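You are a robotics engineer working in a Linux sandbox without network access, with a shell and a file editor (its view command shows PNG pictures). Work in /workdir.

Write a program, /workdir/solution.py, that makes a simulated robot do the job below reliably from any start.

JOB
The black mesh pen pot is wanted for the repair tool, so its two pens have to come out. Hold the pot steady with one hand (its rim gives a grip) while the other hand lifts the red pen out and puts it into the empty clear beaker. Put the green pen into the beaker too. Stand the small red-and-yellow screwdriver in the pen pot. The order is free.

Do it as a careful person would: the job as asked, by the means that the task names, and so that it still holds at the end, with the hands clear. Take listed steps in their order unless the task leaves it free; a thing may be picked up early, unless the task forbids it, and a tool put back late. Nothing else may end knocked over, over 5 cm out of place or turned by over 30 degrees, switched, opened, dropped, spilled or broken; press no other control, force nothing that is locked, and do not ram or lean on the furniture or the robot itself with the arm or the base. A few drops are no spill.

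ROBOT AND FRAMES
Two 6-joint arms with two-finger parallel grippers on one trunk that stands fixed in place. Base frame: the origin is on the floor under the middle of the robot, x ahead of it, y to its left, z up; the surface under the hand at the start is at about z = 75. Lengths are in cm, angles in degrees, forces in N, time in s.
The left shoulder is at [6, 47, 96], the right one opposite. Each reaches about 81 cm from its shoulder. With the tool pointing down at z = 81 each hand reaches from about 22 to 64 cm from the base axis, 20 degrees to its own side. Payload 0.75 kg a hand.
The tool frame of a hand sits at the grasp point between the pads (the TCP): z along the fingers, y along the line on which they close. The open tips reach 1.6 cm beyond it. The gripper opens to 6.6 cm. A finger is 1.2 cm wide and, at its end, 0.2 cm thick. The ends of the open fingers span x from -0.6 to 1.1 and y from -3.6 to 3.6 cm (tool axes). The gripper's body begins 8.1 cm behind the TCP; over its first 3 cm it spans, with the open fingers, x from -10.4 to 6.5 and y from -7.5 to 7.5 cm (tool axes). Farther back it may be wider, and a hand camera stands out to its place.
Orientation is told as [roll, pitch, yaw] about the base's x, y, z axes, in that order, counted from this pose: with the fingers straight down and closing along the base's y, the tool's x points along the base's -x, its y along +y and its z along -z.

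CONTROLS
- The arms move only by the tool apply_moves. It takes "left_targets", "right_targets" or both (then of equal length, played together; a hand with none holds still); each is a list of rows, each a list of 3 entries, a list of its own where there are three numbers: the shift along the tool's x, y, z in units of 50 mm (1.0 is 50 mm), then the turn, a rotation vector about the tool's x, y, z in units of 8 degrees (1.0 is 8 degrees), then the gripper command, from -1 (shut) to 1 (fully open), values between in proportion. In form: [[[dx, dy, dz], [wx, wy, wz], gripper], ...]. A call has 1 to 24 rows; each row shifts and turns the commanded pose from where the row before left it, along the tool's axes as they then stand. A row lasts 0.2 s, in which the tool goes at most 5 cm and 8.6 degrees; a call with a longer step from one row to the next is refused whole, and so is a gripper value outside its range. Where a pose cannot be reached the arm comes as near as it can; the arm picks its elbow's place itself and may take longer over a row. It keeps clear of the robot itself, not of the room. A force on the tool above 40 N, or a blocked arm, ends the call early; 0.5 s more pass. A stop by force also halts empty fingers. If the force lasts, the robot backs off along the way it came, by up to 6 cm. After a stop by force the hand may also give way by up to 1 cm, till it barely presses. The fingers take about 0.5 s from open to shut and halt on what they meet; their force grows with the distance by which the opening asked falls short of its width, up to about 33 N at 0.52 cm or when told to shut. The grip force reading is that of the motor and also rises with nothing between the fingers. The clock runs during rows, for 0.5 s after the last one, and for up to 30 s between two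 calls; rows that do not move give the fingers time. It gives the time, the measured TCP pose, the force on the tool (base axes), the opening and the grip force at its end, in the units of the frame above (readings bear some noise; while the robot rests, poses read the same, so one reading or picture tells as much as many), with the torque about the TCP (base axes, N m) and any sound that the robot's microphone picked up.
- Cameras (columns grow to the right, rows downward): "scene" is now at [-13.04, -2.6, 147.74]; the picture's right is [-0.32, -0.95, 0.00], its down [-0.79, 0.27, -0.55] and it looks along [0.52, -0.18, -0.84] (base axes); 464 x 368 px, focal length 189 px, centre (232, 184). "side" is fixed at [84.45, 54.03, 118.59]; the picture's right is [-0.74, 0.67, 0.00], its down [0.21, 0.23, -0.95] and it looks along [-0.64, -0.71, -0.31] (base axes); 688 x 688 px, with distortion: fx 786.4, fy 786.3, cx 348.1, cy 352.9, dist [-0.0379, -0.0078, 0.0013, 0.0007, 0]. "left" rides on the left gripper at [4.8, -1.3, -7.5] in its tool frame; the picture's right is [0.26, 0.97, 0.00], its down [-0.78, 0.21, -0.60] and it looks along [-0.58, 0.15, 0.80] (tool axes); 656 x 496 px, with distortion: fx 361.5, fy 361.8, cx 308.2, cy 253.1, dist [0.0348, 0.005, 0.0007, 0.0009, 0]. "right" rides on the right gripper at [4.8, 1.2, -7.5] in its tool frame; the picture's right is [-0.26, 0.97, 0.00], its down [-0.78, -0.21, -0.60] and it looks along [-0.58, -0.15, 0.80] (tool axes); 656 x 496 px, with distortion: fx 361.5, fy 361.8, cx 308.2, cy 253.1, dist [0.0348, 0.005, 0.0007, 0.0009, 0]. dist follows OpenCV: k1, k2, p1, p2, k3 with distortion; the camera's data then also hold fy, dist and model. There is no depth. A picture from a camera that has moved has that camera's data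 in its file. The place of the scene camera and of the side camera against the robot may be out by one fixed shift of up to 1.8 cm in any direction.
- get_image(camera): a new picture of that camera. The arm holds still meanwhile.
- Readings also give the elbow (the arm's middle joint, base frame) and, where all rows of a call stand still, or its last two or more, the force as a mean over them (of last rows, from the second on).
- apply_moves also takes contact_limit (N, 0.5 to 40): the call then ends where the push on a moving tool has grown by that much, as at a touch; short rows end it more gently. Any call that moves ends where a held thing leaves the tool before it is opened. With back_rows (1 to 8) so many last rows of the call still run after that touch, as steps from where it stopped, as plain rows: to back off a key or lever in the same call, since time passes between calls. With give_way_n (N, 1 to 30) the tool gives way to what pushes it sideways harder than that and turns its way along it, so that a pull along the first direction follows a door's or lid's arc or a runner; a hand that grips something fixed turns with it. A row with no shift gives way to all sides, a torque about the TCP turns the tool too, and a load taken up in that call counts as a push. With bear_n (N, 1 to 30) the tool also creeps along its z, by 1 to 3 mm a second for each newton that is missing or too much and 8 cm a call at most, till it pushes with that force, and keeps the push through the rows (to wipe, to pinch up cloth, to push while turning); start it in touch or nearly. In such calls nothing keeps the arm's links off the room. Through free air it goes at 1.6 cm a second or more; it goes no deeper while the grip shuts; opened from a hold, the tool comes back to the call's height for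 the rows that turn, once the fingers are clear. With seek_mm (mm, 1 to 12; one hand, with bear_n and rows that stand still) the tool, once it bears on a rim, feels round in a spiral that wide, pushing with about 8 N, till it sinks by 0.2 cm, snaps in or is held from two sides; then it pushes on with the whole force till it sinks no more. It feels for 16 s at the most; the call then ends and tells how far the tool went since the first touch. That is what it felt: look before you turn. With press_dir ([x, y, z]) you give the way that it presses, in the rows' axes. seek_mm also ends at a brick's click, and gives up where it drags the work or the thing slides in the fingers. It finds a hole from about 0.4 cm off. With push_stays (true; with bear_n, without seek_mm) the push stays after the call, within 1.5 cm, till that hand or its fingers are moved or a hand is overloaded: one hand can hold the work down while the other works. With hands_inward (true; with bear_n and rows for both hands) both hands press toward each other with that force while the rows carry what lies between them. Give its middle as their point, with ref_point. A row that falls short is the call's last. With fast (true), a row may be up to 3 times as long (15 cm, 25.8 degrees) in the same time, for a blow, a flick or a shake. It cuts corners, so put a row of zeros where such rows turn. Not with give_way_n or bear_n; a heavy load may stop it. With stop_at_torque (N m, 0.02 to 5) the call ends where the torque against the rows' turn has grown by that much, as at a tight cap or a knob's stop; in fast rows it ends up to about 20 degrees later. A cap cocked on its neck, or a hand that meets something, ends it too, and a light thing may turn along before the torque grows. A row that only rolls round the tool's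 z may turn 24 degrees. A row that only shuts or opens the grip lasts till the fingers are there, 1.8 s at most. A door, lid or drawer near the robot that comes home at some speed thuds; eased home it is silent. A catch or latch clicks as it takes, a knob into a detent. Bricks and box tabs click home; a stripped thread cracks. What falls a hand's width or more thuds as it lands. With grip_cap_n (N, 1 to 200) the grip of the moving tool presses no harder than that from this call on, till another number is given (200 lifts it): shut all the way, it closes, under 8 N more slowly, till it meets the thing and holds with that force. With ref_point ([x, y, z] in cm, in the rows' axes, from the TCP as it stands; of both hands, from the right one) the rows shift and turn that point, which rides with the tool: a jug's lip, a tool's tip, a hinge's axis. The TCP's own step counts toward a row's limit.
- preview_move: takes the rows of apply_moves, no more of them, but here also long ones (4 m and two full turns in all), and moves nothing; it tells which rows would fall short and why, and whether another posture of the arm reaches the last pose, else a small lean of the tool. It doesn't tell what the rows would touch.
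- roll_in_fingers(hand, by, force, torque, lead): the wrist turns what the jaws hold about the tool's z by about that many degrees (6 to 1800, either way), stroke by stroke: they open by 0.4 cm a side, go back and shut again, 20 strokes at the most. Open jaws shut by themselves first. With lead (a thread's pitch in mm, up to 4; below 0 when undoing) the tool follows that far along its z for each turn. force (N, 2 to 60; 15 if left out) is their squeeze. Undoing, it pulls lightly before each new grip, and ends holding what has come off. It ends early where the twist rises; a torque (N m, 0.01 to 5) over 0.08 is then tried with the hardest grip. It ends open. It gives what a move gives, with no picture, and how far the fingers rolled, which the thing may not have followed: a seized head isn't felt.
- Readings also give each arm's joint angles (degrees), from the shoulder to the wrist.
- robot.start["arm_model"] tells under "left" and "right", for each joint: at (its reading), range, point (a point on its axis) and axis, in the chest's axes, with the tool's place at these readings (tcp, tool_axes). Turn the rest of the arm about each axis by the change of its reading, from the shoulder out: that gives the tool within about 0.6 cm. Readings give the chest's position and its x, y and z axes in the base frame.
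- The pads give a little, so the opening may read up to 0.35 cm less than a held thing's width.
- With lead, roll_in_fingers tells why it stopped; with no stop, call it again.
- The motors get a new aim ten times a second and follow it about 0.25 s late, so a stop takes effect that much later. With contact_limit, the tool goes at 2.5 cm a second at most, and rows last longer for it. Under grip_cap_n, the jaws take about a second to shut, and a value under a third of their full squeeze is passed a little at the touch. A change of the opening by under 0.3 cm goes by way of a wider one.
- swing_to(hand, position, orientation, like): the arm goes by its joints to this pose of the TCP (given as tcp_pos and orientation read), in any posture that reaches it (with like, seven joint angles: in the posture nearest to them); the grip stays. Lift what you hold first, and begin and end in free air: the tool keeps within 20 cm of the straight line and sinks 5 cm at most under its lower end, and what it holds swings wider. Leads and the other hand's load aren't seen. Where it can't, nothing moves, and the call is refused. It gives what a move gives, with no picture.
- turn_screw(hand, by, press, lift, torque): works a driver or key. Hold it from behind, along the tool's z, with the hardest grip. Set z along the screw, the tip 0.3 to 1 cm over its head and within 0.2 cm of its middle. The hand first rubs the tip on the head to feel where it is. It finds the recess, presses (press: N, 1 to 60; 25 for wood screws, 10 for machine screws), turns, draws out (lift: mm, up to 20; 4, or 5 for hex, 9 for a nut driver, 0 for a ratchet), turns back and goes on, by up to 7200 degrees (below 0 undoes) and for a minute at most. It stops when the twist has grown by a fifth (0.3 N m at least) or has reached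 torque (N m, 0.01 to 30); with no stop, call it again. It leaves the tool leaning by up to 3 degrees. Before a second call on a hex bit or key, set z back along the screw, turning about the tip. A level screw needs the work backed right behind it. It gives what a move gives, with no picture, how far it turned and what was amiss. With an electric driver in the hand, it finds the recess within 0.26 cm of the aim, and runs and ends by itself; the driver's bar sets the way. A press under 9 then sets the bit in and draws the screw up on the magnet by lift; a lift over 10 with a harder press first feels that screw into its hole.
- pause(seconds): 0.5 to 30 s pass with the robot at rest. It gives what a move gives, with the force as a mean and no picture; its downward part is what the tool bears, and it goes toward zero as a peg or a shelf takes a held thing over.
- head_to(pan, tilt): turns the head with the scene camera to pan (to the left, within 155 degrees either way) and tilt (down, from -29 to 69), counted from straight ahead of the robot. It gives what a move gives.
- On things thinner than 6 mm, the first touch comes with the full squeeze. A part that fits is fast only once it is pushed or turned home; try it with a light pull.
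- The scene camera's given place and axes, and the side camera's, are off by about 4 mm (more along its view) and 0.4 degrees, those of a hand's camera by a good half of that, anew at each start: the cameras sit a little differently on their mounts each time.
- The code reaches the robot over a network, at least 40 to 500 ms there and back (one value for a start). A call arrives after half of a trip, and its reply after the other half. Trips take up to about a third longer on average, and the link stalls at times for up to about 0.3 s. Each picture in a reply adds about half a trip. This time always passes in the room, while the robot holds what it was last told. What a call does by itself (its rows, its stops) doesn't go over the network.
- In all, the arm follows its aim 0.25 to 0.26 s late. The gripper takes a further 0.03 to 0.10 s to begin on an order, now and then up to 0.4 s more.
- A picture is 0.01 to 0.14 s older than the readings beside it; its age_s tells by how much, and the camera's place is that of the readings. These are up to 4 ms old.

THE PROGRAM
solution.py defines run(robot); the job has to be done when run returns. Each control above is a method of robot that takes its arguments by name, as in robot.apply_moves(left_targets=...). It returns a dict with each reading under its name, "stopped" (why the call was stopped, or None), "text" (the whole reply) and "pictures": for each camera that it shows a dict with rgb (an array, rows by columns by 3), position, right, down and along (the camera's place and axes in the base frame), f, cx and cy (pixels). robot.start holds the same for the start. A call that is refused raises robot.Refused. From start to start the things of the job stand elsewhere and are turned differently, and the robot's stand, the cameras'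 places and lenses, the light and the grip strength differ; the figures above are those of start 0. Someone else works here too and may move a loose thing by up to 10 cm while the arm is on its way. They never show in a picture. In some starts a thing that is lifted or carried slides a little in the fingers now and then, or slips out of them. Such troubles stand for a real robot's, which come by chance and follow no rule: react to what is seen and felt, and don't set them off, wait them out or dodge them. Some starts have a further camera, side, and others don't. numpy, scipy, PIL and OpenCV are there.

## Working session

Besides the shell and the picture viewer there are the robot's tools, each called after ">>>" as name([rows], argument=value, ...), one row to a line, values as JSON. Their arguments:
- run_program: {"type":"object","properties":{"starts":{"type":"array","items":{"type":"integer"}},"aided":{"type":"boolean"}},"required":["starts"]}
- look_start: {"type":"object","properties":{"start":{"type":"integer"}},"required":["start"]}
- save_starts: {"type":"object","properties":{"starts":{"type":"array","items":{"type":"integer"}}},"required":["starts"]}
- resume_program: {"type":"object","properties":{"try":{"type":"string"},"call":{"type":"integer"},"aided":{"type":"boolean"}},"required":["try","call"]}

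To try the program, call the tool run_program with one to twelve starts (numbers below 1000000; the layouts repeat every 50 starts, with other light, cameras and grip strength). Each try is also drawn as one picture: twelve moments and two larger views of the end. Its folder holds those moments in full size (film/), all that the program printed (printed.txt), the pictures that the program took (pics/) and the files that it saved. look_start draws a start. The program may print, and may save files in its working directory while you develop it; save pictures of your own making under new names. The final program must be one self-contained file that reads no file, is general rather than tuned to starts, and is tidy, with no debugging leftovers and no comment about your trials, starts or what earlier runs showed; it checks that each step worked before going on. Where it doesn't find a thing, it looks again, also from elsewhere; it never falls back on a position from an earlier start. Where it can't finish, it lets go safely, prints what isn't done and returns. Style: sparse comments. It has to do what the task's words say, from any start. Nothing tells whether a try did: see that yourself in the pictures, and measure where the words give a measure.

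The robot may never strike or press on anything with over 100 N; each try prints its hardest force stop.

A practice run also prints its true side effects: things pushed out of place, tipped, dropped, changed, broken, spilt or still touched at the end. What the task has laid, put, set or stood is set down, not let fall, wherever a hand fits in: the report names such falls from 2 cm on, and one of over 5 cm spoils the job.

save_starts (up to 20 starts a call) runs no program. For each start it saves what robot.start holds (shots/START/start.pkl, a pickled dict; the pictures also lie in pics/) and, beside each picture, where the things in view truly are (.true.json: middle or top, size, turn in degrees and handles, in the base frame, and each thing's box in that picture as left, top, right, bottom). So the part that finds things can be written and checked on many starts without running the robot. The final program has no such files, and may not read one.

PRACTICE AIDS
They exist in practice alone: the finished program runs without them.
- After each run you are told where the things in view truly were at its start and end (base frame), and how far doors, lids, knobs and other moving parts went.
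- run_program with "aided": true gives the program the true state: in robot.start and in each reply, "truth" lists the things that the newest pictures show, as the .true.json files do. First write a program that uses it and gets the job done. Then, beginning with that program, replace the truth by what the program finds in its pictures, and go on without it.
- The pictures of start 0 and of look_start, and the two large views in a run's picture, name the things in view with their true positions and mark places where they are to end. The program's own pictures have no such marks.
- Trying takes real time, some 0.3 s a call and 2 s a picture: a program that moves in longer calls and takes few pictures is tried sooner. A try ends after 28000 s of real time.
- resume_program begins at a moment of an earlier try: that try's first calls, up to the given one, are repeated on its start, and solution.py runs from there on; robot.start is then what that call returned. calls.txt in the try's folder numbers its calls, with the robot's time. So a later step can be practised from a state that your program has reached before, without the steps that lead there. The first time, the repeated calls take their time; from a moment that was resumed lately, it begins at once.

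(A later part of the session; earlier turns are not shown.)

>>> run_program(starts=[462,463,464,465,466,467,468,469,470,471])

```text
start 462: the program ran to its end; ended at 38 s after 17 calls; force stops 0; side effects: none; picture: runs/083_start462/film.png
truly, at the start (base frame, cm): pen pot middle [27.0, -9.1, 79.9], turned 134.0 degrees; pen middle [27.1, -8.0, 81.4], turned 135.0 degrees; beaker top [31.7, 8.0, 75.4], turned -54.0 degrees; pen middle [25.8, -9.3, 81.4], turned 131.0 degrees; red screwdriver middle [53.1, -12.2, 75.7], turned -151.0 degrees; pen pot top [27.0, -9.1, 75.4], turned 134.0 degrees; lab beaker middle [31.6, 8.1, 79.7], turned -54.0 degrees; thumb stick middle [42.6, -2.0, 78.2], turned to -0.0 degrees (shut 0.0, open 20.0); thumb stick middle [48.7, 1.1, 78.3], turned to -0.0 degrees (shut 0.0, open 20.0); ribbon cable middle [45.4, -4.3, 77.7], turned to 0.1 degrees (shut 0.0, open 50.0); worn battery pack middle [41.8, -4.4, 75.3], turned -34.0 degrees; opened gamepad middle [46.6, -1.6, 76.6], turned -90.0 degrees; ribbon loop middle [47.1, -5.3, 78.1], turned to -0.0 degrees (shut 0.0, open 50.0); pair of tweezers middle [43.2, -19.9, 75.5], turned -134.0 degrees; tweezer leg middle [42.8, -21.1, 75.5], turned to -0.0 degrees (shut 0.0, open 4.0); flex tail middle [52.3, -2.4, 78.4], turned to -0.0 degrees (shut 0.0, open 50.0)
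truly, at the end (base frame, cm): pen pot middle [27.0, -9.1, 79.9], turned 134.0 degrees; pen middle [27.1, -8.0, 81.4], turned 135.0 degrees; beaker top [31.7, 8.0, 75.4], turned -54.0 degrees; pen middle [25.8, -9.3, 81.4], turned 131.0 degrees; red screwdriver middle [53.1, -12.2, 75.7], turned -151.0 degrees; pen pot top [27.0, -9.1, 75.4], turned 134.0 degrees; iron's power key middle [42.8, 41.6, 77.2], slid to -0.0 (shut 0.0, open 0.2); cordless soldering iron middle [42.8, 41.7, 76.2], turned -90.0 degrees; soldering tray middle [46.5, 41.0, 75.7], turned -90.0 degrees; green circuit board middle [49.2, 36.0, 75.6], turned -90.0 degrees; tweezer leg middle [42.8, -21.1, 75.5], turned to -0.0 degrees (shut 0.0, open 4.0); pair of tweezers middle [43.2, -19.9, 75.5], turned -134.0 degrees; inner frame middle [49.3, -19.3, 75.7], turned -123.0 degrees; test key middle [58.7, -47.4, 76.8], slid to -0.0 (shut 0.0, open 0.2); red circuit board middle [41.5, -57.0, 75.3], turned -90.0 degrees; swivel cap middle [47.9, -15.1, 75.8], turned to -0.0 degrees (shut 0.0, open 360.0)
truly, parts that move: thumb stick turns from 0 (shut) to 20 (open) degrees: -0 at the start, -0 to -0 on the way, -0 at the end; thumb stick turns from 0 (shut) to 20 (open) degrees: -0 at the start, -0 to -0 on the way, -0 at the end; ribbon cable turns from 0 (shut) to 50 (open) degrees: 0.1 at the start, 0.1 to 0.1 on the way, 0.1 at the end; ribbon loop turns from 0 (shut) to 50 (open) degrees: -0 at the start, -0 to -0 on the way, -0 at the end; tweezer leg turns from 0 (shut) to 4 (open) degrees: -0 at the start, -0 to -0 on the way, -0 at the end; flex tail turns from 0 (shut) to 50 (open) degrees: -0 at the start, -0 to -0 on the way, -0 at the end; iron's power key slides from 0 (shut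) to 2 (open) mm: -0 at the start, -0 to -0 on the way, -0 at the end; test key slides from 0 (shut) to 2 (open) mm: -0 at the start, -0 to -0 on the way, -0 at the end
CRASH TypeError("Rod.carried() missing 1 required positional argument: 's'")

start 463: the program ran to its end; ended at 21 s after 12 calls; force stops 0; side effects: none; picture: runs/083_start463/film.png
truly, at the start (base frame, cm): pen pot middle [29.8, 5.8, 79.9], turned -91.0 degrees; pen middle [28.9, 5.1, 81.4], turned -90.0 degrees; beaker top [30.7, 16.2, 75.4], turned -76.0 degrees; pen middle [30.8, 5.1, 81.4], turned -94.0 degrees; red screwdriver middle [53.1, -12.2, 75.7], turned -151.0 degrees; pen pot top [29.8, 5.8, 75.4], turned -91.0 degrees; thumb stick middle [42.6, -2.0, 78.2], turned to -0.0 degrees (shut 0.0, open 20.0); ribbon cable middle [45.4, -4.3, 77.7], turned to 0.1 degrees (shut 0.0, open 50.0); ribbon loop middle [47.1, -5.3, 78.1], turned to -0.0 degrees (shut 0.0, open 50.0); worn battery pack middle [41.8, -4.4, 75.3], turned -34.0 degrees; flex contact pad middle [49.6, -7.6, 78.3], turned to 1.5 degrees (shut 0.0, open 50.0); thumb stick middle [48.7, 1.1, 78.3], turned to -0.0 degrees (shut 0.0, open 20.0); opened gamepad middle [46.6, -1.6, 76.6], turned -90.0 degrees; lab beaker middle [30.7, 16.4, 79.7], turned -76.0 degrees; flex tail middle [52.3, -2.4, 78.4], turned to -0.0 degrees (shut 0.0, open 50.0); key board middle [50.6, -4.1, 77.2], turned -90.0 degrees
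truly, at the end (base frame, cm): pen pot middle [29.8, 5.8, 79.9], turned -91.0 degrees; pen middle [28.9, 5.1, 81.4], turned -90.0 degrees; beaker top [30.7, 16.2, 75.4], turned -76.0 degrees; pen middle [30.8, 5.1, 81.4], turned -94.0 degrees; red screwdriver middle [53.1, -12.2, 75.7], turned -151.0 degrees; pen pot top [29.8, 5.8, 75.4], turned -91.0 degrees; iron's power key middle [42.8, 41.6, 77.2], slid to -0.0 (shut 0.0, open 0.2); cordless soldering iron middle [42.8, 41.7, 76.2], turned -90.0 degrees; soldering tray middle [46.5, 41.0, 75.7], turned -90.0 degrees; green circuit board middle [49.2, 36.0, 75.6], turned -90.0 degrees; lab beaker middle [30.7, 16.4, 79.7], turned -76.0 degrees; tweezer leg middle [42.8, -21.1, 75.5], turned to -0.0 degrees (shut 0.0, open 4.0); pair of tweezers middle [43.2, -19.9, 75.5], turned -134.0 degrees; inner frame middle [49.3, -19.3, 75.7], turned -123.0 degrees; test key middle [58.7, -47.4, 76.8], slid to -0.0 (shut 0.0, open 0.2); red circuit board middle [41.5, -57.0, 75.3], turned -90.0 degrees
truly, parts that move: thumb stick turns from 0 (shut) to 20 (open) degrees: -0 at the start, -0 to -0 on the way, -0 at the end; ribbon cable turns from 0 (shut) to 50 (open) degrees: 0.1 at the start, 0.1 to 0.1 on the way, 0.1 at the end; ribbon loop turns from 0 (shut) to 50 (open) degrees: -0 at the start, -0 to -0 on the way, -0 at the end; flex contact pad turns from 0 (shut) to 50 (open) degrees: 1.5 at the start, 1.5 to 1.5 on the way, 1.5 at the end; thumb stick turns from 0 (shut) to 20 (open) degrees: -0 at the start, -0 to -0 on the way, -0 at the end; flex tail turns from 0 (shut) to 50 (open) degrees: -0 at the start, -0 to -0 on the way, -0 at the end; tweezer leg turns from 0 (shut) to 4 (open) degrees: -0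 at the start, -0 to -0 on the way, -0 at the end; iron's power key slides from 0 (shut) to 2 (open) mm: -0 at the start, -0 to -0 on the way, -0 at the end
CRASH TypeError("Rod.carried() missing 1 required positional argument: 's'")

start 464: the program ran to its end; ended at 35 s after 17 calls; force stops 0; side effects: none; picture: runs/083_start464/film.png
truly, at the start (base frame, cm): pen pot middle [27.4, -17.4, 79.9], turned -29.0 degrees; pen middle [27.6, -18.5, 81.4], turned -29.0 degrees; beaker top [29.7, 10.1, 75.4], turned -119.0 degrees; pen middle [28.5, -16.9, 81.4], turned -32.0 degrees; red screwdriver middle [58.1, -17.2, 75.7], turned -151.0 degrees; pen pot top [27.4, -17.4, 75.4], turned -29.0 degrees; lab beaker middle [29.8, 10.2, 79.7], turned -119.0 degrees; thumb stick middle [47.6, -7.0, 78.2], turned to -0.0 degrees (shut 0.0, open 20.0); worn battery pack middle [46.8, -9.4, 75.3], turned -34.0 degrees; ribbon cable middle [50.4, -9.3, 77.7], turned to 0.1 degrees (shut 0.0, open 50.0); thumb stick middle [53.7, -3.9, 78.3], turned to -0.0 degrees (shut 0.0, open 20.0); opened gamepad middle [51.6, -6.7, 76.6], turned -90.0 degrees; ribbon loop middle [52.1, -10.3, 78.1], turned to -0.0 degrees (shut 0.0, open 50.0); flex contact pad middle [54.6, -12.7, 78.3], turned to 1.5 degrees (shut 0.0, open 50.0); flex tail middle [57.3, -7.4, 78.4], turned to -0.0 degrees (shut 0.0, open 50.0); key board middle [55.6, -9.1, 77.2], turned -90.0 degrees
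truly, at the end (base frame, cm): pen pot middle [27.4, -17.4, 79.9], turned -29.0 degrees; pen middle [27.6, -18.5, 81.4], turned -29.0 degrees; beaker top [29.7, 10.1, 75.4], turned -119.0 degrees; pen middle [28.5, -16.9, 81.4], turned -32.0 degrees; red screwdriver middle [58.1, -17.2, 75.7], turned -151.0 degrees; pen pot top [27.4, -17.4, 75.4], turned -29.0 degrees; cordless soldering iron middle [47.8, 36.7, 76.2], turned -90.0 degrees; soldering tray middle [51.5, 36.0, 75.7], turned -90.0 degrees; pair of tweezers middle [48.2, -24.9, 75.5], turned -134.0 degrees; tweezer leg middle [47.8, -26.1, 75.5], turned to -0.0 degrees (shut 0.0, open 4.0); green circuit board middle [54.2, 31.0, 75.6], turned -90.0 degrees; kitchen scale tare button middle [47.4, 56.5, 76.9], slid to -0.0 (shut 0.0, open 0.2); inner frame middle [54.3, -24.3, 75.7], turned -123.0 degrees; swivel cap middle [52.9, -20.1, 75.8], turned to -0.0 degrees (shut 0.0, open 360.0); lab beaker middle [29.8, 10.2, 79.7], turned -119.0 degrees; flex contact pad middle [54.6, -12.7, 78.3], turned to 1.5 degrees (shut 0.0, open 50.0)
truly, parts that move: thumb stick turns from 0 (shut) to 20 (open) degrees: -0 at the start, -0 to -0 on the way, -0 at the end; ribbon cable turns from 0 (shut) to 50 (open) degrees: 0.1 at the start, 0.1 to 0.1 on the way, 0.1 at the end; thumb stick turns from 0 (shut) to 20 (open) degrees: -0 at the start, -0 to -0 on the way, -0 at the end; ribbon loop turns from 0 (shut) to 50 (open) degrees: -0 at the start, -0 to -0 on the way, -0 at the end; flex contact pad turns from 0 (shut) to 50 (open) degrees: 1.5 at the start, 1.5 to 1.5 on the way, 1.5 at the end; flex tail turns from 0 (shut) to 50 (open) degrees: -0 at the start, -0 to -0 on the way, -0 at the end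; tweezer leg turns from 0 (shut) to 4 (open) degrees: -0 at the start, -0 to -0 on the way, -0 at the end; swivel cap turns from 0 (shut) to 360 (open) degrees: -0 at the start, -0 to -0 on the way, -0 at the end
CRASH TypeError("Rod.carried() missing 1 required positional argument: 's'")

start 465: the program ran to its end; ended at 22 s after 12 calls; force stops 0; side effects: none; picture: runs/083_start465/film.png
truly, at the start (base frame, cm): pen pot middle [25.2, 2.3, 79.9], turned -105.0 degrees; pen middle [24.2, 1.8, 81.4], turned -105.0 degrees; beaker top [38.5, 9.7, 75.4], turned 124.0 degrees; pen middle [26.0, 1.4, 81.4], turned -108.0 degrees; red screwdriver middle [58.1, -12.2, 75.7], turned -151.0 degrees; pen pot top [25.2, 2.3, 75.4], turned -105.0 degrees; lab beaker middle [38.6, 9.6, 79.7], turned 124.0 degrees; thumb stick middle [47.6, -2.0, 78.2], turned to -0.0 degrees (shut 0.0, open 20.0); worn battery pack middle [46.8, -4.4, 75.3], turned -34.0 degrees; ribbon cable middle [50.4, -4.3, 77.7], turned to 0.1 degrees (shut 0.0, open 50.0); pair of tweezers middle [48.2, -19.9, 75.5], turned -134.0 degrees; ribbon loop middle [52.1, -5.3, 78.1], turned to -0.0 degrees (shut 0.0, open 50.0); tweezer leg middle [47.8, -21.1, 75.5], turned to -0.0 degrees (shut 0.0, open 4.0); flex contact pad middle [54.6, -7.6, 78.3], turned to 1.5 degrees (shut 0.0, open 50.0); swivel cap middle [52.9, -15.1, 75.8], turned to -0.0 degrees (shut 0.0, open 360.0); opened gamepad middle [51.6, -1.6, 76.6], turned -90.0 degrees
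truly, at the end (base frame, cm): pen pot middle [25.2, 2.3, 79.9], turned -105.0 degrees; pen middle [24.2, 1.8, 81.4], turned -105.0 degrees; beaker top [38.5, 9.7, 75.4], turned 124.0 degrees; pen middle [26.0, 1.4, 81.4], turned -108.0 degrees; red screwdriver middle [58.1, -12.2, 75.7], turned -151.0 degrees; pen pot top [25.2, 2.3, 75.4], turned -105.0 degrees; cordless soldering iron middle [47.8, 41.7, 76.2], turned -90.0 degrees; soldering tray middle [51.5, 41.0, 75.7], turned -90.0 degrees; green circuit board middle [54.2, 36.0, 75.6], turned -90.0 degrees; tweezer leg middle [47.8, -21.1, 75.5], turned to -0.0 degrees (shut 0.0, open 4.0); pair of tweezers middle [48.2, -19.9, 75.5], turned -134.0 degrees; lab beaker middle [38.6, 9.6, 79.7], turned 124.0 degrees; inner frame middle [54.3, -19.3, 75.7], turned -123.0 degrees; red circuit board middle [46.5, -57.0, 75.3], turned -90.0 degrees; swivel cap middle [52.9, -15.1, 75.8], turned to -0.0 degrees (shut 0.0, open 360.0)
truly, parts that move: thumb stick turns from 0 (shut) to 20 (open) degrees: -0 at the start, -0 to -0 on the way, -0 at the end; ribbon cable turns from 0 (shut) to 50 (open) degrees: 0.1 at the start, 0.1 to 0.1 on the way, 0.1 at the end; ribbon loop turns from 0 (shut) to 50 (open) degrees: -0 at the start, -0 to -0 on the way, -0 at the end; tweezer leg turns from 0 (shut) to 4 (open) degrees: -0 at the start, -0 to -0 on the way, -0 at the end; flex contact pad turns from 0 (shut) to 50 (open) degrees: 1.5 at the start, 1.5 to 1.5 on the way, 1.5 at the end; swivel cap turns from 0 (shut) to 360 (open) degrees: -0 at the start, -0 to -0 on the way, -0 at the end; thumb stick turns from 0 (shut) to 20 (open) degrees: -0 at the start, -0 to -0 on the way, -0 at the end; thumb stick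 turns from 0 (shut) to 20 (open) degrees: -0 at the start, -0 to -0 on the way, -0 at the end
CRASH TypeError("Rod.carried() missing 1 required positional argument: 's'")

start 466: the program ran to its end; ended at 29 s after 13 calls; force stops 0; side effects: none; picture: runs/083_start466/film.png
truly, at the start (base frame, cm): pen pot middle [25.8, -10.8, 79.9], turned 157.0 degrees; pen middle [25.5, -9.7, 81.4], turned 157.0 degrees; beaker top [23.9, 21.6, 75.4], turned -7.0 degrees; pen middle [24.8, -11.4, 81.4], turned 154.0 degrees; red screwdriver middle [53.1, -12.2, 75.7], turned -151.0 degrees; pen pot top [25.8, -10.8, 75.4], turned 157.0 degrees; thumb stick middle [42.6, -2.0, 78.2], turned to -0.0 degrees (shut 0.0, open 20.0); thumb stick middle [48.7, 1.1, 78.3], turned to -0.0 degrees (shut 0.0, open 20.0); ribbon cable middle [45.4, -4.3, 77.7], turned to 0.1 degrees (shut 0.0, open 50.0); opened gamepad middle [46.6, -1.7, 76.6], turned -90.0 degrees; ribbon loop middle [47.1, -5.3, 78.1], turned to -0.0 degrees (shut 0.0, open 50.0); worn battery pack middle [41.8, -4.4, 75.3], turned -34.0 degrees; flex tail middle [52.3, -2.4, 78.4], turned to -0.0 degrees (shut 0.0, open 50.0); lab beaker middle [23.7, 21.6, 79.7], turned -7.0 degrees; flex contact pad middle [49.6, -7.7, 78.3], turned to 1.5 degrees (shut 0.0, open 50.0); key board middle [50.6, -4.1, 77.2], turned -90.0 degrees
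truly, at the end (base frame, cm): pen pot middle [25.8, -10.8, 79.9], turned 157.0 degrees; pen middle [25.5, -9.7, 81.4], turned 157.0 degrees; beaker top [23.9, 21.6, 75.4], turned -7.0 degrees; pen middle [24.8, -11.4, 81.4], turned 154.0 degrees; red screwdriver middle [53.1, -12.2, 75.7], turned -151.0 degrees; pen pot top [25.8, -10.8, 75.4], turned 157.0 degrees; cordless soldering iron middle [42.8, 41.7, 76.2], turned -90.0 degrees; soldering tray middle [46.5, 41.0, 75.7], turned -90.0 degrees; green circuit board middle [49.2, 36.0, 75.6], turned -90.0 degrees; lab beaker middle [23.7, 21.6, 79.7], turned -7.0 degrees; tweezer leg middle [42.8, -21.1, 75.5], turned to -0.0 degrees (shut 0.0, open 4.0); pair of tweezers middle [43.2, -19.9, 75.5], turned -134.0 degrees; inner frame middle [49.3, -19.3, 75.7], turned -123.0 degrees; blue circuit board middle [58.5, 39.0, 75.3], turned -90.0 degrees; swivel cap middle [47.9, -15.1, 75.8], turned to -0.0 degrees (shut 0.0, open 360.0); test key middle [58.7, -47.4, 76.8], slid to -0.0 (shut 0.0, open 0.2)
truly, parts that move: thumb stick turns from 0 (shut) to 20 (open) degrees: -0 at the start, -0 to -0 on the way, -0 at the end; thumb stick turns from 0 (shut) to 20 (open) degrees: -0 at the start, -0 to -0 on the way, -0 at the end; ribbon cable turns from 0 (shut) to 50 (open) degrees: 0.1 at the start, 0.1 to 0.1 on the way, 0.1 at the end; ribbon loop turns from 0 (shut) to 50 (open) degrees: -0 at the start, -0 to -0 on the way, -0 at the end; flex tail turns from 0 (shut) to 50 (open) degrees: -0 at the start, -0 to -0 on the way, -0 at the end; flex contact pad turns from 0 (shut) to 50 (open) degrees: 1.5 at the start, 1.5 to 1.5 on the way, 1.5 at the end; tweezer leg turns from 0 (shut) to 4 (open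) degrees: -0 at the start, -0 to -0 on the way, -0 at the end; swivel cap turns from 0 (shut) to 360 (open) degrees: -0 at the start, -0 to -0 on the way, -0 at the end
CRASH TypeError("Rod.carried() missing 1 required positional argument: 's'")

start 467: the program ran to its end; ended at 41 s after 17 calls; force stops 0; side effects: none; picture: runs/083_start467/film.png
truly, at the start (base frame, cm): pen pot middle [27.3, -14.7, 79.9], turned -160.0 degrees; pen middle [26.3, -14.2, 81.4], turned -160.0 degrees; beaker top [28.0, -2.5, 75.4], turned 37.0 degrees; pen middle [27.0, -15.9, 81.4], turned -163.0 degrees; red screwdriver middle [53.1, -17.2, 75.7], turned -151.0 degrees; pen pot top [27.3, -14.7, 75.4], turned -160.0 degrees; lab beaker middle [27.9, -2.6, 79.7], turned 37.0 degrees; thumb stick middle [42.6, -7.0, 78.2], turned to -0.0 degrees (shut 0.0, open 20.0); ribbon cable middle [45.4, -9.3, 77.7], turned to 0.1 degrees (shut 0.0, open 50.0); thumb stick middle [48.7, -3.9, 78.3], turned to -0.0 degrees (shut 0.0, open 20.0); worn battery pack middle [41.8, -9.4, 75.3], turned -34.0 degrees; opened gamepad middle [46.6, -6.7, 76.6], turned -90.0 degrees; ribbon loop middle [47.1, -10.3, 78.1], turned to -0.0 degrees (shut 0.0, open 50.0); flex contact pad middle [49.6, -12.7, 78.3], turned to 1.5 degrees (shut 0.0, open 50.0); flex tail middle [52.3, -7.4, 78.4], turned to -0.0 degrees (shut 0.0, open 50.0); key board middle [50.6, -9.1, 77.2], turned -90.0 degrees
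truly, at the end (base frame, cm): pen pot middle [27.3, -14.7, 79.9], turned -160.0 degrees; pen middle [26.3, -14.2, 81.4], turned -160.0 degrees; beaker top [28.0, -2.5, 75.4], turned 37.0 degrees; pen middle [27.0, -15.9, 81.4], turned -163.0 degrees; red screwdriver middle [53.1, -17.2, 75.7], turned -151.0 degrees; pen pot top [27.3, -14.7, 75.4], turned -160.0 degrees; cordless soldering iron middle [42.8, 36.7, 76.2], turned -90.0 degrees; soldering tray middle [46.5, 36.0, 75.7], turned -90.0 degrees; tweezer leg middle [42.8, -26.1, 75.5], turned to -0.0 degrees (shut 0.0, open 4.0); pair of tweezers middle [43.2, -24.9, 75.5], turned -134.0 degrees; green circuit board middle [49.2, 31.0, 75.6], turned -90.0 degrees; inner frame middle [49.3, -24.3, 75.7], turned -123.0 degrees; swivel cap middle [47.9, -20.1, 75.8], turned to -0.0 degrees (shut 0.0, open 360.0); solder reel middle [57.9, 42.2, 76.2], turned -130.0 degrees; blue circuit board middle [58.5, 34.0, 75.3], turned -90.0 degrees; flex contact pad middle [49.6, -12.7, 78.3], turned to 1.5 degrees (shut 0.0, open 50.0)
truly, parts that move: thumb stick turns from 0 (shut) to 20 (open) degrees: -0 at the start, -0 to -0 on the way, -0 at the end; ribbon cable turns from 0 (shut) to 50 (open) degrees: 0.1 at the start, 0.1 to 0.1 on the way, 0.1 at the end; thumb stick turns from 0 (shut) to 20 (open) degrees: -0 at the start, -0 to -0 on the way, -0 at the end; ribbon loop turns from 0 (shut) to 50 (open) degrees: -0 at the start, -0 to -0 on the way, -0 at the end; flex contact pad turns from 0 (shut) to 50 (open) degrees: 1.5 at the start, 1.5 to 1.5 on the way, 1.5 at the end; flex tail turns from 0 (shut) to 50 (open) degrees: -0 at the start, -0 to -0 on the way, -0 at the end; tweezer leg turns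 from 0 (shut) to 4 (open) degrees: -0 at the start, -0 to -0 on the way, -0 at the end; swivel cap turns from 0 (shut) to 360 (open) degrees: -0 at the start, -0 to -0 on the way, -0 at the end
CRASH TypeError("Rod.carried() missing 1 required positional argument: 's'")

start 468: the program ran to its end; ended at 28 s after 13 calls; force stops 0; side effects: none; picture: runs/083_start468/film.png
truly, at the start (base frame, cm): pen pot middle [27.0, -9.0, 79.9], turned -170.0 degrees; pen middle [26.1, -8.3, 81.4], turned -169.0 degrees; beaker top [32.6, 19.0, 75.4], turned 176.0 degrees; pen middle [26.5, -10.1, 81.4], turned -173.0 degrees; red screwdriver middle [53.1, -7.2, 75.7], turned -151.0 degrees; pen pot top [27.0, -9.0, 75.4], turned -170.0 degrees; lab beaker middle [32.8, 19.0, 79.7], turned 176.0 degrees; thumb stick middle [42.6, 3.0, 78.2], turned to -0.0 degrees (shut 0.0, open 20.0); pair of tweezers middle [43.2, -14.9, 75.5], turned -134.0 degrees; tweezer leg middle [42.8, -16.1, 75.5], turned to -0.0 degrees (shut 0.0, open 4.0); thumb stick middle [48.7, 6.1, 78.3], turned to -0.0 degrees (shut 0.0, open 20.0); ribbon cable middle [45.4, 0.7, 77.7], turned to 0.1 degrees (shut 0.0, open 50.0); opened gamepad middle [46.6, 3.3, 76.6], turned -90.0 degrees; ribbon loop middle [47.1, -0.3, 78.1], turned to -0.0 degrees (shut 0.0, open 50.0); worn battery pack middle [41.8, 0.6, 75.3], turned -34.0 degrees; inner frame middle [49.3, -14.3, 75.7], turned -123.0 degrees
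truly, at the end (base frame, cm): pen pot middle [27.0, -9.0, 79.9], turned -170.0 degrees; pen middle [26.1, -8.3, 81.4], turned -169.0 degrees; beaker top [32.6, 19.0, 75.4], turned 176.0 degrees; pen middle [26.5, -10.1, 81.4], turned -173.0 degrees; red screwdriver middle [53.1, -7.2, 75.7], turned -151.0 degrees; pen pot top [27.0, -9.0, 75.4], turned -170.0 degrees; iron's power key middle [42.8, 46.6, 77.2], slid to -0.0 (shut 0.0, open 0.2); lab beaker middle [32.8, 19.0, 79.7], turned 176.0 degrees; cordless soldering iron middle [42.8, 46.7, 76.2], turned -90.0 degrees; green circuit board middle [49.2, 41.0, 75.6], turned -90.0 degrees; soldering tray middle [46.5, 46.0, 75.7], turned -90.0 degrees; red circuit board middle [41.5, -52.0, 75.3], turned -90.0 degrees; tweezer leg middle [42.8, -16.1, 75.5], turned to -0.0 degrees (shut 0.0, open 4.0); test key middle [58.7, -42.4, 76.8], slid to -0.0 (shut 0.0, open 0.2); pair of tweezers middle [43.2, -14.9, 75.5], turned -134.0 degrees; battery tester middle [61.2, -40.0, 75.9], turned -90.0 degrees
truly, parts that move: thumb stick turns from 0 (shut) to 20 (open) degrees: -0 at the start, -0 to -0 on the way, -0 at the end; tweezer leg turns from 0 (shut) to 4 (open) degrees: -0 at the start, -0 to -0 on the way, -0 at the end; thumb stick turns from 0 (shut) to 20 (open) degrees: -0 at the start, -0 to -0 on the way, -0 at the end; ribbon cable turns from 0 (shut) to 50 (open) degrees: 0.1 at the start, 0.1 to 0.1 on the way, 0.1 at the end; ribbon loop turns from 0 (shut) to 50 (open) degrees: -0 at the start, -0 to -0 on the way, -0 at the end; flex tail turns from 0 (shut) to 50 (open) degrees: -0 at the start, -0 to -0 on the way, -0 at the end; flex contact pad turns from 0 (shut) to 50 (open) degrees: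 1.5 at the start, 1.5 to 1.5 on the way, 1.5 at the end; test key slides from 0 (shut) to 2 (open) mm: -0 at the start, -0 to -0 on the way, -0 at the end
CRASH TypeError("Rod.carried() missing 1 required positional argument: 's'")

start 469: the program ran to its end; ended at 25 s after 13 calls; force stops 0; side effects: none; picture: runs/083_start469/film.png
truly, at the start (base frame, cm): pen pot middle [32.5, -4.9, 79.9], turned 78.0 degrees; pen middle [33.5, -4.4, 81.4], turned 78.0 degrees; beaker top [30.5, 13.2, 75.4], turned 174.0 degrees; pen middle [31.7, -4.0, 81.4], turned 75.0 degrees; red screwdriver middle [53.1, -7.2, 75.7], turned -151.0 degrees; pen pot top [32.5, -4.9, 75.4], turned 78.0 degrees; lab beaker middle [30.7, 13.2, 79.7], turned 174.0 degrees; pair of tweezers middle [43.2, -14.9, 75.5], turned -134.0 degrees; tweezer leg middle [42.8, -16.1, 75.5], turned to -0.0 degrees (shut 0.0, open 4.0); thumb stick middle [42.6, 3.0, 78.2], turned to -0.0 degrees (shut 0.0, open 20.0); thumb stick middle [48.7, 6.1, 78.3], turned to -0.0 degrees (shut 0.0, open 20.0); inner frame middle [49.3, -14.3, 75.7], turned -123.0 degrees; ribbon cable middle [45.4, 0.7, 77.7], turned to 0.1 degrees (shut 0.0, open 50.0); swivel cap middle [47.9, -10.1, 75.8], turned to -0.0 degrees (shut 0.0, open 360.0); opened gamepad middle [46.6, 3.3, 76.6], turned -90.0 degrees; worn battery pack middle [41.8, 0.6, 75.3], turned -34.0 degrees
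truly, at the end (base frame, cm): pen pot middle [32.5, -4.9, 79.9], turned 78.0 degrees; pen middle [33.5, -4.4, 81.4], turned 78.0 degrees; beaker top [30.5, 13.2, 75.4], turned 174.0 degrees; pen middle [31.7, -4.0, 81.4], turned 75.0 degrees; red screwdriver middle [53.1, -7.2, 75.7], turned -151.0 degrees; pen pot top [32.5, -4.9, 75.4], turned 78.0 degrees; cordless soldering iron middle [42.8, 46.7, 76.2], turned -90.0 degrees; green circuit board middle [49.2, 41.0, 75.6], turned -90.0 degrees; soldering tray middle [46.5, 46.0, 75.7], turned -90.0 degrees; red circuit board middle [41.5, -52.0, 75.3], turned -90.0 degrees; lab beaker middle [30.7, 13.2, 79.7], turned 174.0 degrees; test key middle [58.7, -42.4, 76.8], slid to -0.0 (shut 0.0, open 0.2); tweezer leg middle [42.8, -16.1, 75.5], turned to -0.0 degrees (shut 0.0, open 4.0); pair of tweezers middle [43.2, -14.9, 75.5], turned -134.0 degrees; battery tester middle [61.2, -40.0, 75.9], turned -90.0 degrees; blue circuit board middle [58.5, 44.0, 75.3], turned -90.0 degrees
truly, parts that move: tweezer leg turns from 0 (shut) to 4 (open) degrees: -0 at the start, -0 to -0 on the way, -0 at the end; thumb stick turns from 0 (shut) to 20 (open) degrees: -0 at the start, -0 to -0 on the way, -0 at the end; thumb stick turns from 0 (shut) to 20 (open) degrees: -0 at the start, -0 to -0 on the way, -0 at the end; ribbon cable turns from 0 (shut) to 50 (open) degrees: 0.1 at the start, 0.1 to 0.1 on the way, 0.1 at the end; swivel cap turns from 0 (shut) to 360 (open) degrees: -0 at the start, -0 to -0 on the way, -0 at the end; ribbon loop turns from 0 (shut) to 50 (open) degrees: -0 at the start, -0 to -0 on the way, -0 at the end; flex tail turns from 0 (shut) to 50 (open) degrees: -0 at the start, -0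 to -0 on the way, -0 at the end; flex contact pad turns from 0 (shut) to 50 (open) degrees: 1.5 at the start, 1.5 to 1.5 on the way, 1.5 at the end
CRASH TypeError("Rod.carried() missing 1 required positional argument: 's'")

start 470: the program ran to its end; ended at 35 s after 17 calls; force stops 0; side effects: none; picture: runs/083_start470/film.png
truly, at the start (base frame, cm): pen pot middle [27.8, -17.6, 79.9], turned -67.0 degrees; pen middle [27.3, -18.6, 81.4], turned -67.0 degrees; beaker top [22.5, 10.1, 75.4], turned -100.0 degrees; pen middle [29.0, -17.9, 81.4], turned -70.0 degrees; red screwdriver middle [53.1, -12.2, 75.7], turned -151.0 degrees; pen pot top [27.8, -17.6, 75.4], turned -67.0 degrees; thumb stick middle [42.6, -2.0, 78.2], turned to -0.0 degrees (shut 0.0, open 20.0); lab beaker middle [22.5, 10.3, 79.7], turned -100.0 degrees; thumb stick middle [48.7, 1.1, 78.3], turned to -0.0 degrees (shut 0.0, open 20.0); ribbon cable middle [45.4, -4.3, 77.7], turned to 0.1 degrees (shut 0.0, open 50.0); ribbon loop middle [47.1, -5.3, 78.1], turned to -0.0 degrees (shut 0.0, open 50.0); opened gamepad middle [46.6, -1.6, 76.6], turned -90.0 degrees; worn battery pack middle [41.8, -4.4, 75.3], turned -34.0 degrees; flex tail middle [52.3, -2.4, 78.4], turned to -0.0 degrees (shut 0.0, open 50.0); flex contact pad middle [49.6, -7.6, 78.3], turned to 1.5 degrees (shut 0.0, open 50.0); key board middle [50.6, -4.1, 77.2], turned -90.0 degrees
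truly, at the end (base frame, cm): pen pot middle [27.8, -17.6, 79.9], turned -67.0 degrees; pen middle [27.3, -18.6, 81.4], turned -67.0 degrees; beaker top [22.5, 10.1, 75.4], turned -100.0 degrees; pen middle [29.0, -17.9, 81.4], turned -70.0 degrees; red screwdriver middle [53.1, -12.2, 75.7], turned -151.0 degrees; pen pot top [27.8, -17.6, 75.4], turned -67.0 degrees; cordless soldering iron middle [42.8, 41.7, 76.2], turned -90.0 degrees; soldering tray middle [46.5, 41.0, 75.7], turned -90.0 degrees; green circuit board middle [49.2, 36.0, 75.6], turned -90.0 degrees; tweezer leg middle [42.8, -21.1, 75.5], turned to -0.0 degrees (shut 0.0, open 4.0); pair of tweezers middle [43.2, -19.9, 75.5], turned -134.0 degrees; inner frame middle [49.3, -19.3, 75.7], turned -123.0 degrees; blue circuit board middle [58.5, 39.0, 75.3], turned -90.0 degrees; test key middle [58.7, -47.4, 76.8], slid to -0.0 (shut 0.0, open 0.2); swivel cap middle [47.9, -15.1, 75.8], turned to -0.0 degrees (shut 0.0, open 360.0); red circuit board middle [41.5, -57.0, 75.3], turned -90.0 degrees
truly, parts that move: thumb stick turns from 0 (shut) to 20 (open) degrees: -0 at the start, -0 to -0 on the way, -0 at the end; thumb stick turns from 0 (shut) to 20 (open) degrees: -0 at the start, -0 to -0 on the way, -0 at the end; ribbon cable turns from 0 (shut) to 50 (open) degrees: 0.1 at the start, 0.1 to 0.1 on the way, 0.1 at the end; ribbon loop turns from 0 (shut) to 50 (open) degrees: -0 at the start, -0 to -0 on the way, -0 at the end; flex tail turns from 0 (shut) to 50 (open) degrees: -0 at the start, -0 to -0 on the way, -0 at the end; flex contact pad turns from 0 (shut) to 50 (open) degrees: 1.5 at the start, 1.5 to 1.5 on the way, 1.5 at the end; tweezer leg turns from 0 (shut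) to 4 (open) degrees: -0 at the start, -0 to -0 on the way, -0 at the end; iron's power key slides from 0 (shut) to 2 (open) mm: -0 at the start, -0 to -0 on the way, -0 at the end
CRASH TypeError("Rod.carried() missing 1 required positional argument: 's'")

start 471: the program ran to its end; ended at 29 s after 12 calls; force stops 0; side effects: none; picture: runs/083_start471/film.png
truly, at the start (base frame, cm): pen pot middle [31.9, 2.6, 79.9], turned -60.0 degrees; pen middle [31.5, 1.5, 81.4], turned -59.0 degrees; beaker top [26.4, 22.9, 75.4], turned 27.0 degrees; pen middle [33.1, 2.5, 81.4], turned -63.0 degrees; red screwdriver middle [53.1, -12.2, 75.7], turned -151.0 degrees; pen pot top [31.9, 2.6, 75.4], turned -60.0 degrees; lab beaker middle [26.2, 22.8, 79.7], turned 27.0 degrees; thumb stick middle [42.6, -2.0, 78.2], turned to -0.0 degrees (shut 0.0, open 20.0); ribbon cable middle [45.4, -4.3, 77.7], turned to 0.1 degrees (shut 0.0, open 50.0); ribbon loop middle [47.1, -5.3, 78.1], turned to -0.0 degrees (shut 0.0, open 50.0); worn battery pack middle [41.8, -4.4, 75.3], turned -34.0 degrees; flex contact pad middle [49.6, -7.6, 78.3], turned to 1.5 degrees (shut 0.0, open 50.0); pair of tweezers middle [43.2, -19.9, 75.5], turned -134.0 degrees; tweezer leg middle [42.8, -21.1, 75.5], turned to -0.0 degrees (shut 0.0, open 4.0); swivel cap middle [47.9, -15.1, 75.8], turned to -0.0 degrees (shut 0.0, open 360.0); thumb stick middle [48.7, 1.1, 78.3], turned to -0.0 degrees (shut 0.0, open 20.0)
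truly, at the end (base frame, cm): pen pot middle [31.9, 2.6, 79.9], turned -60.0 degrees; pen middle [31.5, 1.5, 81.4], turned -59.0 degrees; beaker top [26.4, 22.9, 75.4], turned 27.0 degrees; pen middle [33.1, 2.5, 81.4], turned -63.0 degrees; red screwdriver middle [53.1, -12.2, 75.7], turned -151.0 degrees; pen pot top [31.9, 2.6, 75.4], turned -60.0 degrees; lab beaker middle [26.2, 22.8, 79.7], turned 27.0 degrees; cordless soldering iron middle [42.8, 41.7, 76.2], turned -90.0 degrees; soldering tray middle [46.5, 41.0, 75.7], turned -90.0 degrees; green circuit board middle [49.2, 36.0, 75.6], turned -90.0 degrees; tweezer leg middle [42.8, -21.1, 75.5], turned to -0.0 degrees (shut 0.0, open 4.0); pair of tweezers middle [43.2, -19.9, 75.5], turned -134.0 degrees; inner frame middle [49.3, -19.3, 75.7], turned -123.0 degrees; test key middle [58.7, -47.4, 76.8], slid to -0.0 (shut 0.0, open 0.2); red circuit board middle [41.5, -57.0, 75.3], turned -90.0 degrees; swivel cap middle [47.9, -15.1, 75.8], turned to -0.0 degrees (shut 0.0, open 360.0)
truly, parts that move: thumb stick turns from 0 (shut) to 20 (open) degrees: -0 at the start, -0 to -0 on the way, -0 at the end; ribbon cable turns from 0 (shut) to 50 (open) degrees: 0.1 at the start, 0.1 to 0.1 on the way, 0.1 at the end; ribbon loop turns from 0 (shut) to 50 (open) degrees: -0 at the start, -0 to -0 on the way, -0 at the end; flex contact pad turns from 0 (shut) to 50 (open) degrees: 1.5 at the start, 1.5 to 1.5 on the way, 1.5 at the end; tweezer leg turns from 0 (shut) to 4 (open) degrees: -0 at the start, -0 to -0 on the way, -0 at the end; swivel cap turns from 0 (shut) to 360 (open) degrees: -0 at the start, -0 to -0 on the way, -0 at the end; thumb stick turns from 0 (shut) to 20 (open) degrees: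 -0 at the start, -0 to -0 on the way, -0 at the end; flex tail turns from 0 (shut) to 50 (open) degrees: -0 at the start, -0 to -0 on the way, -0 at the end
CRASH TypeError("Rod.carried() missing 1 required positional argument: 's'")
```

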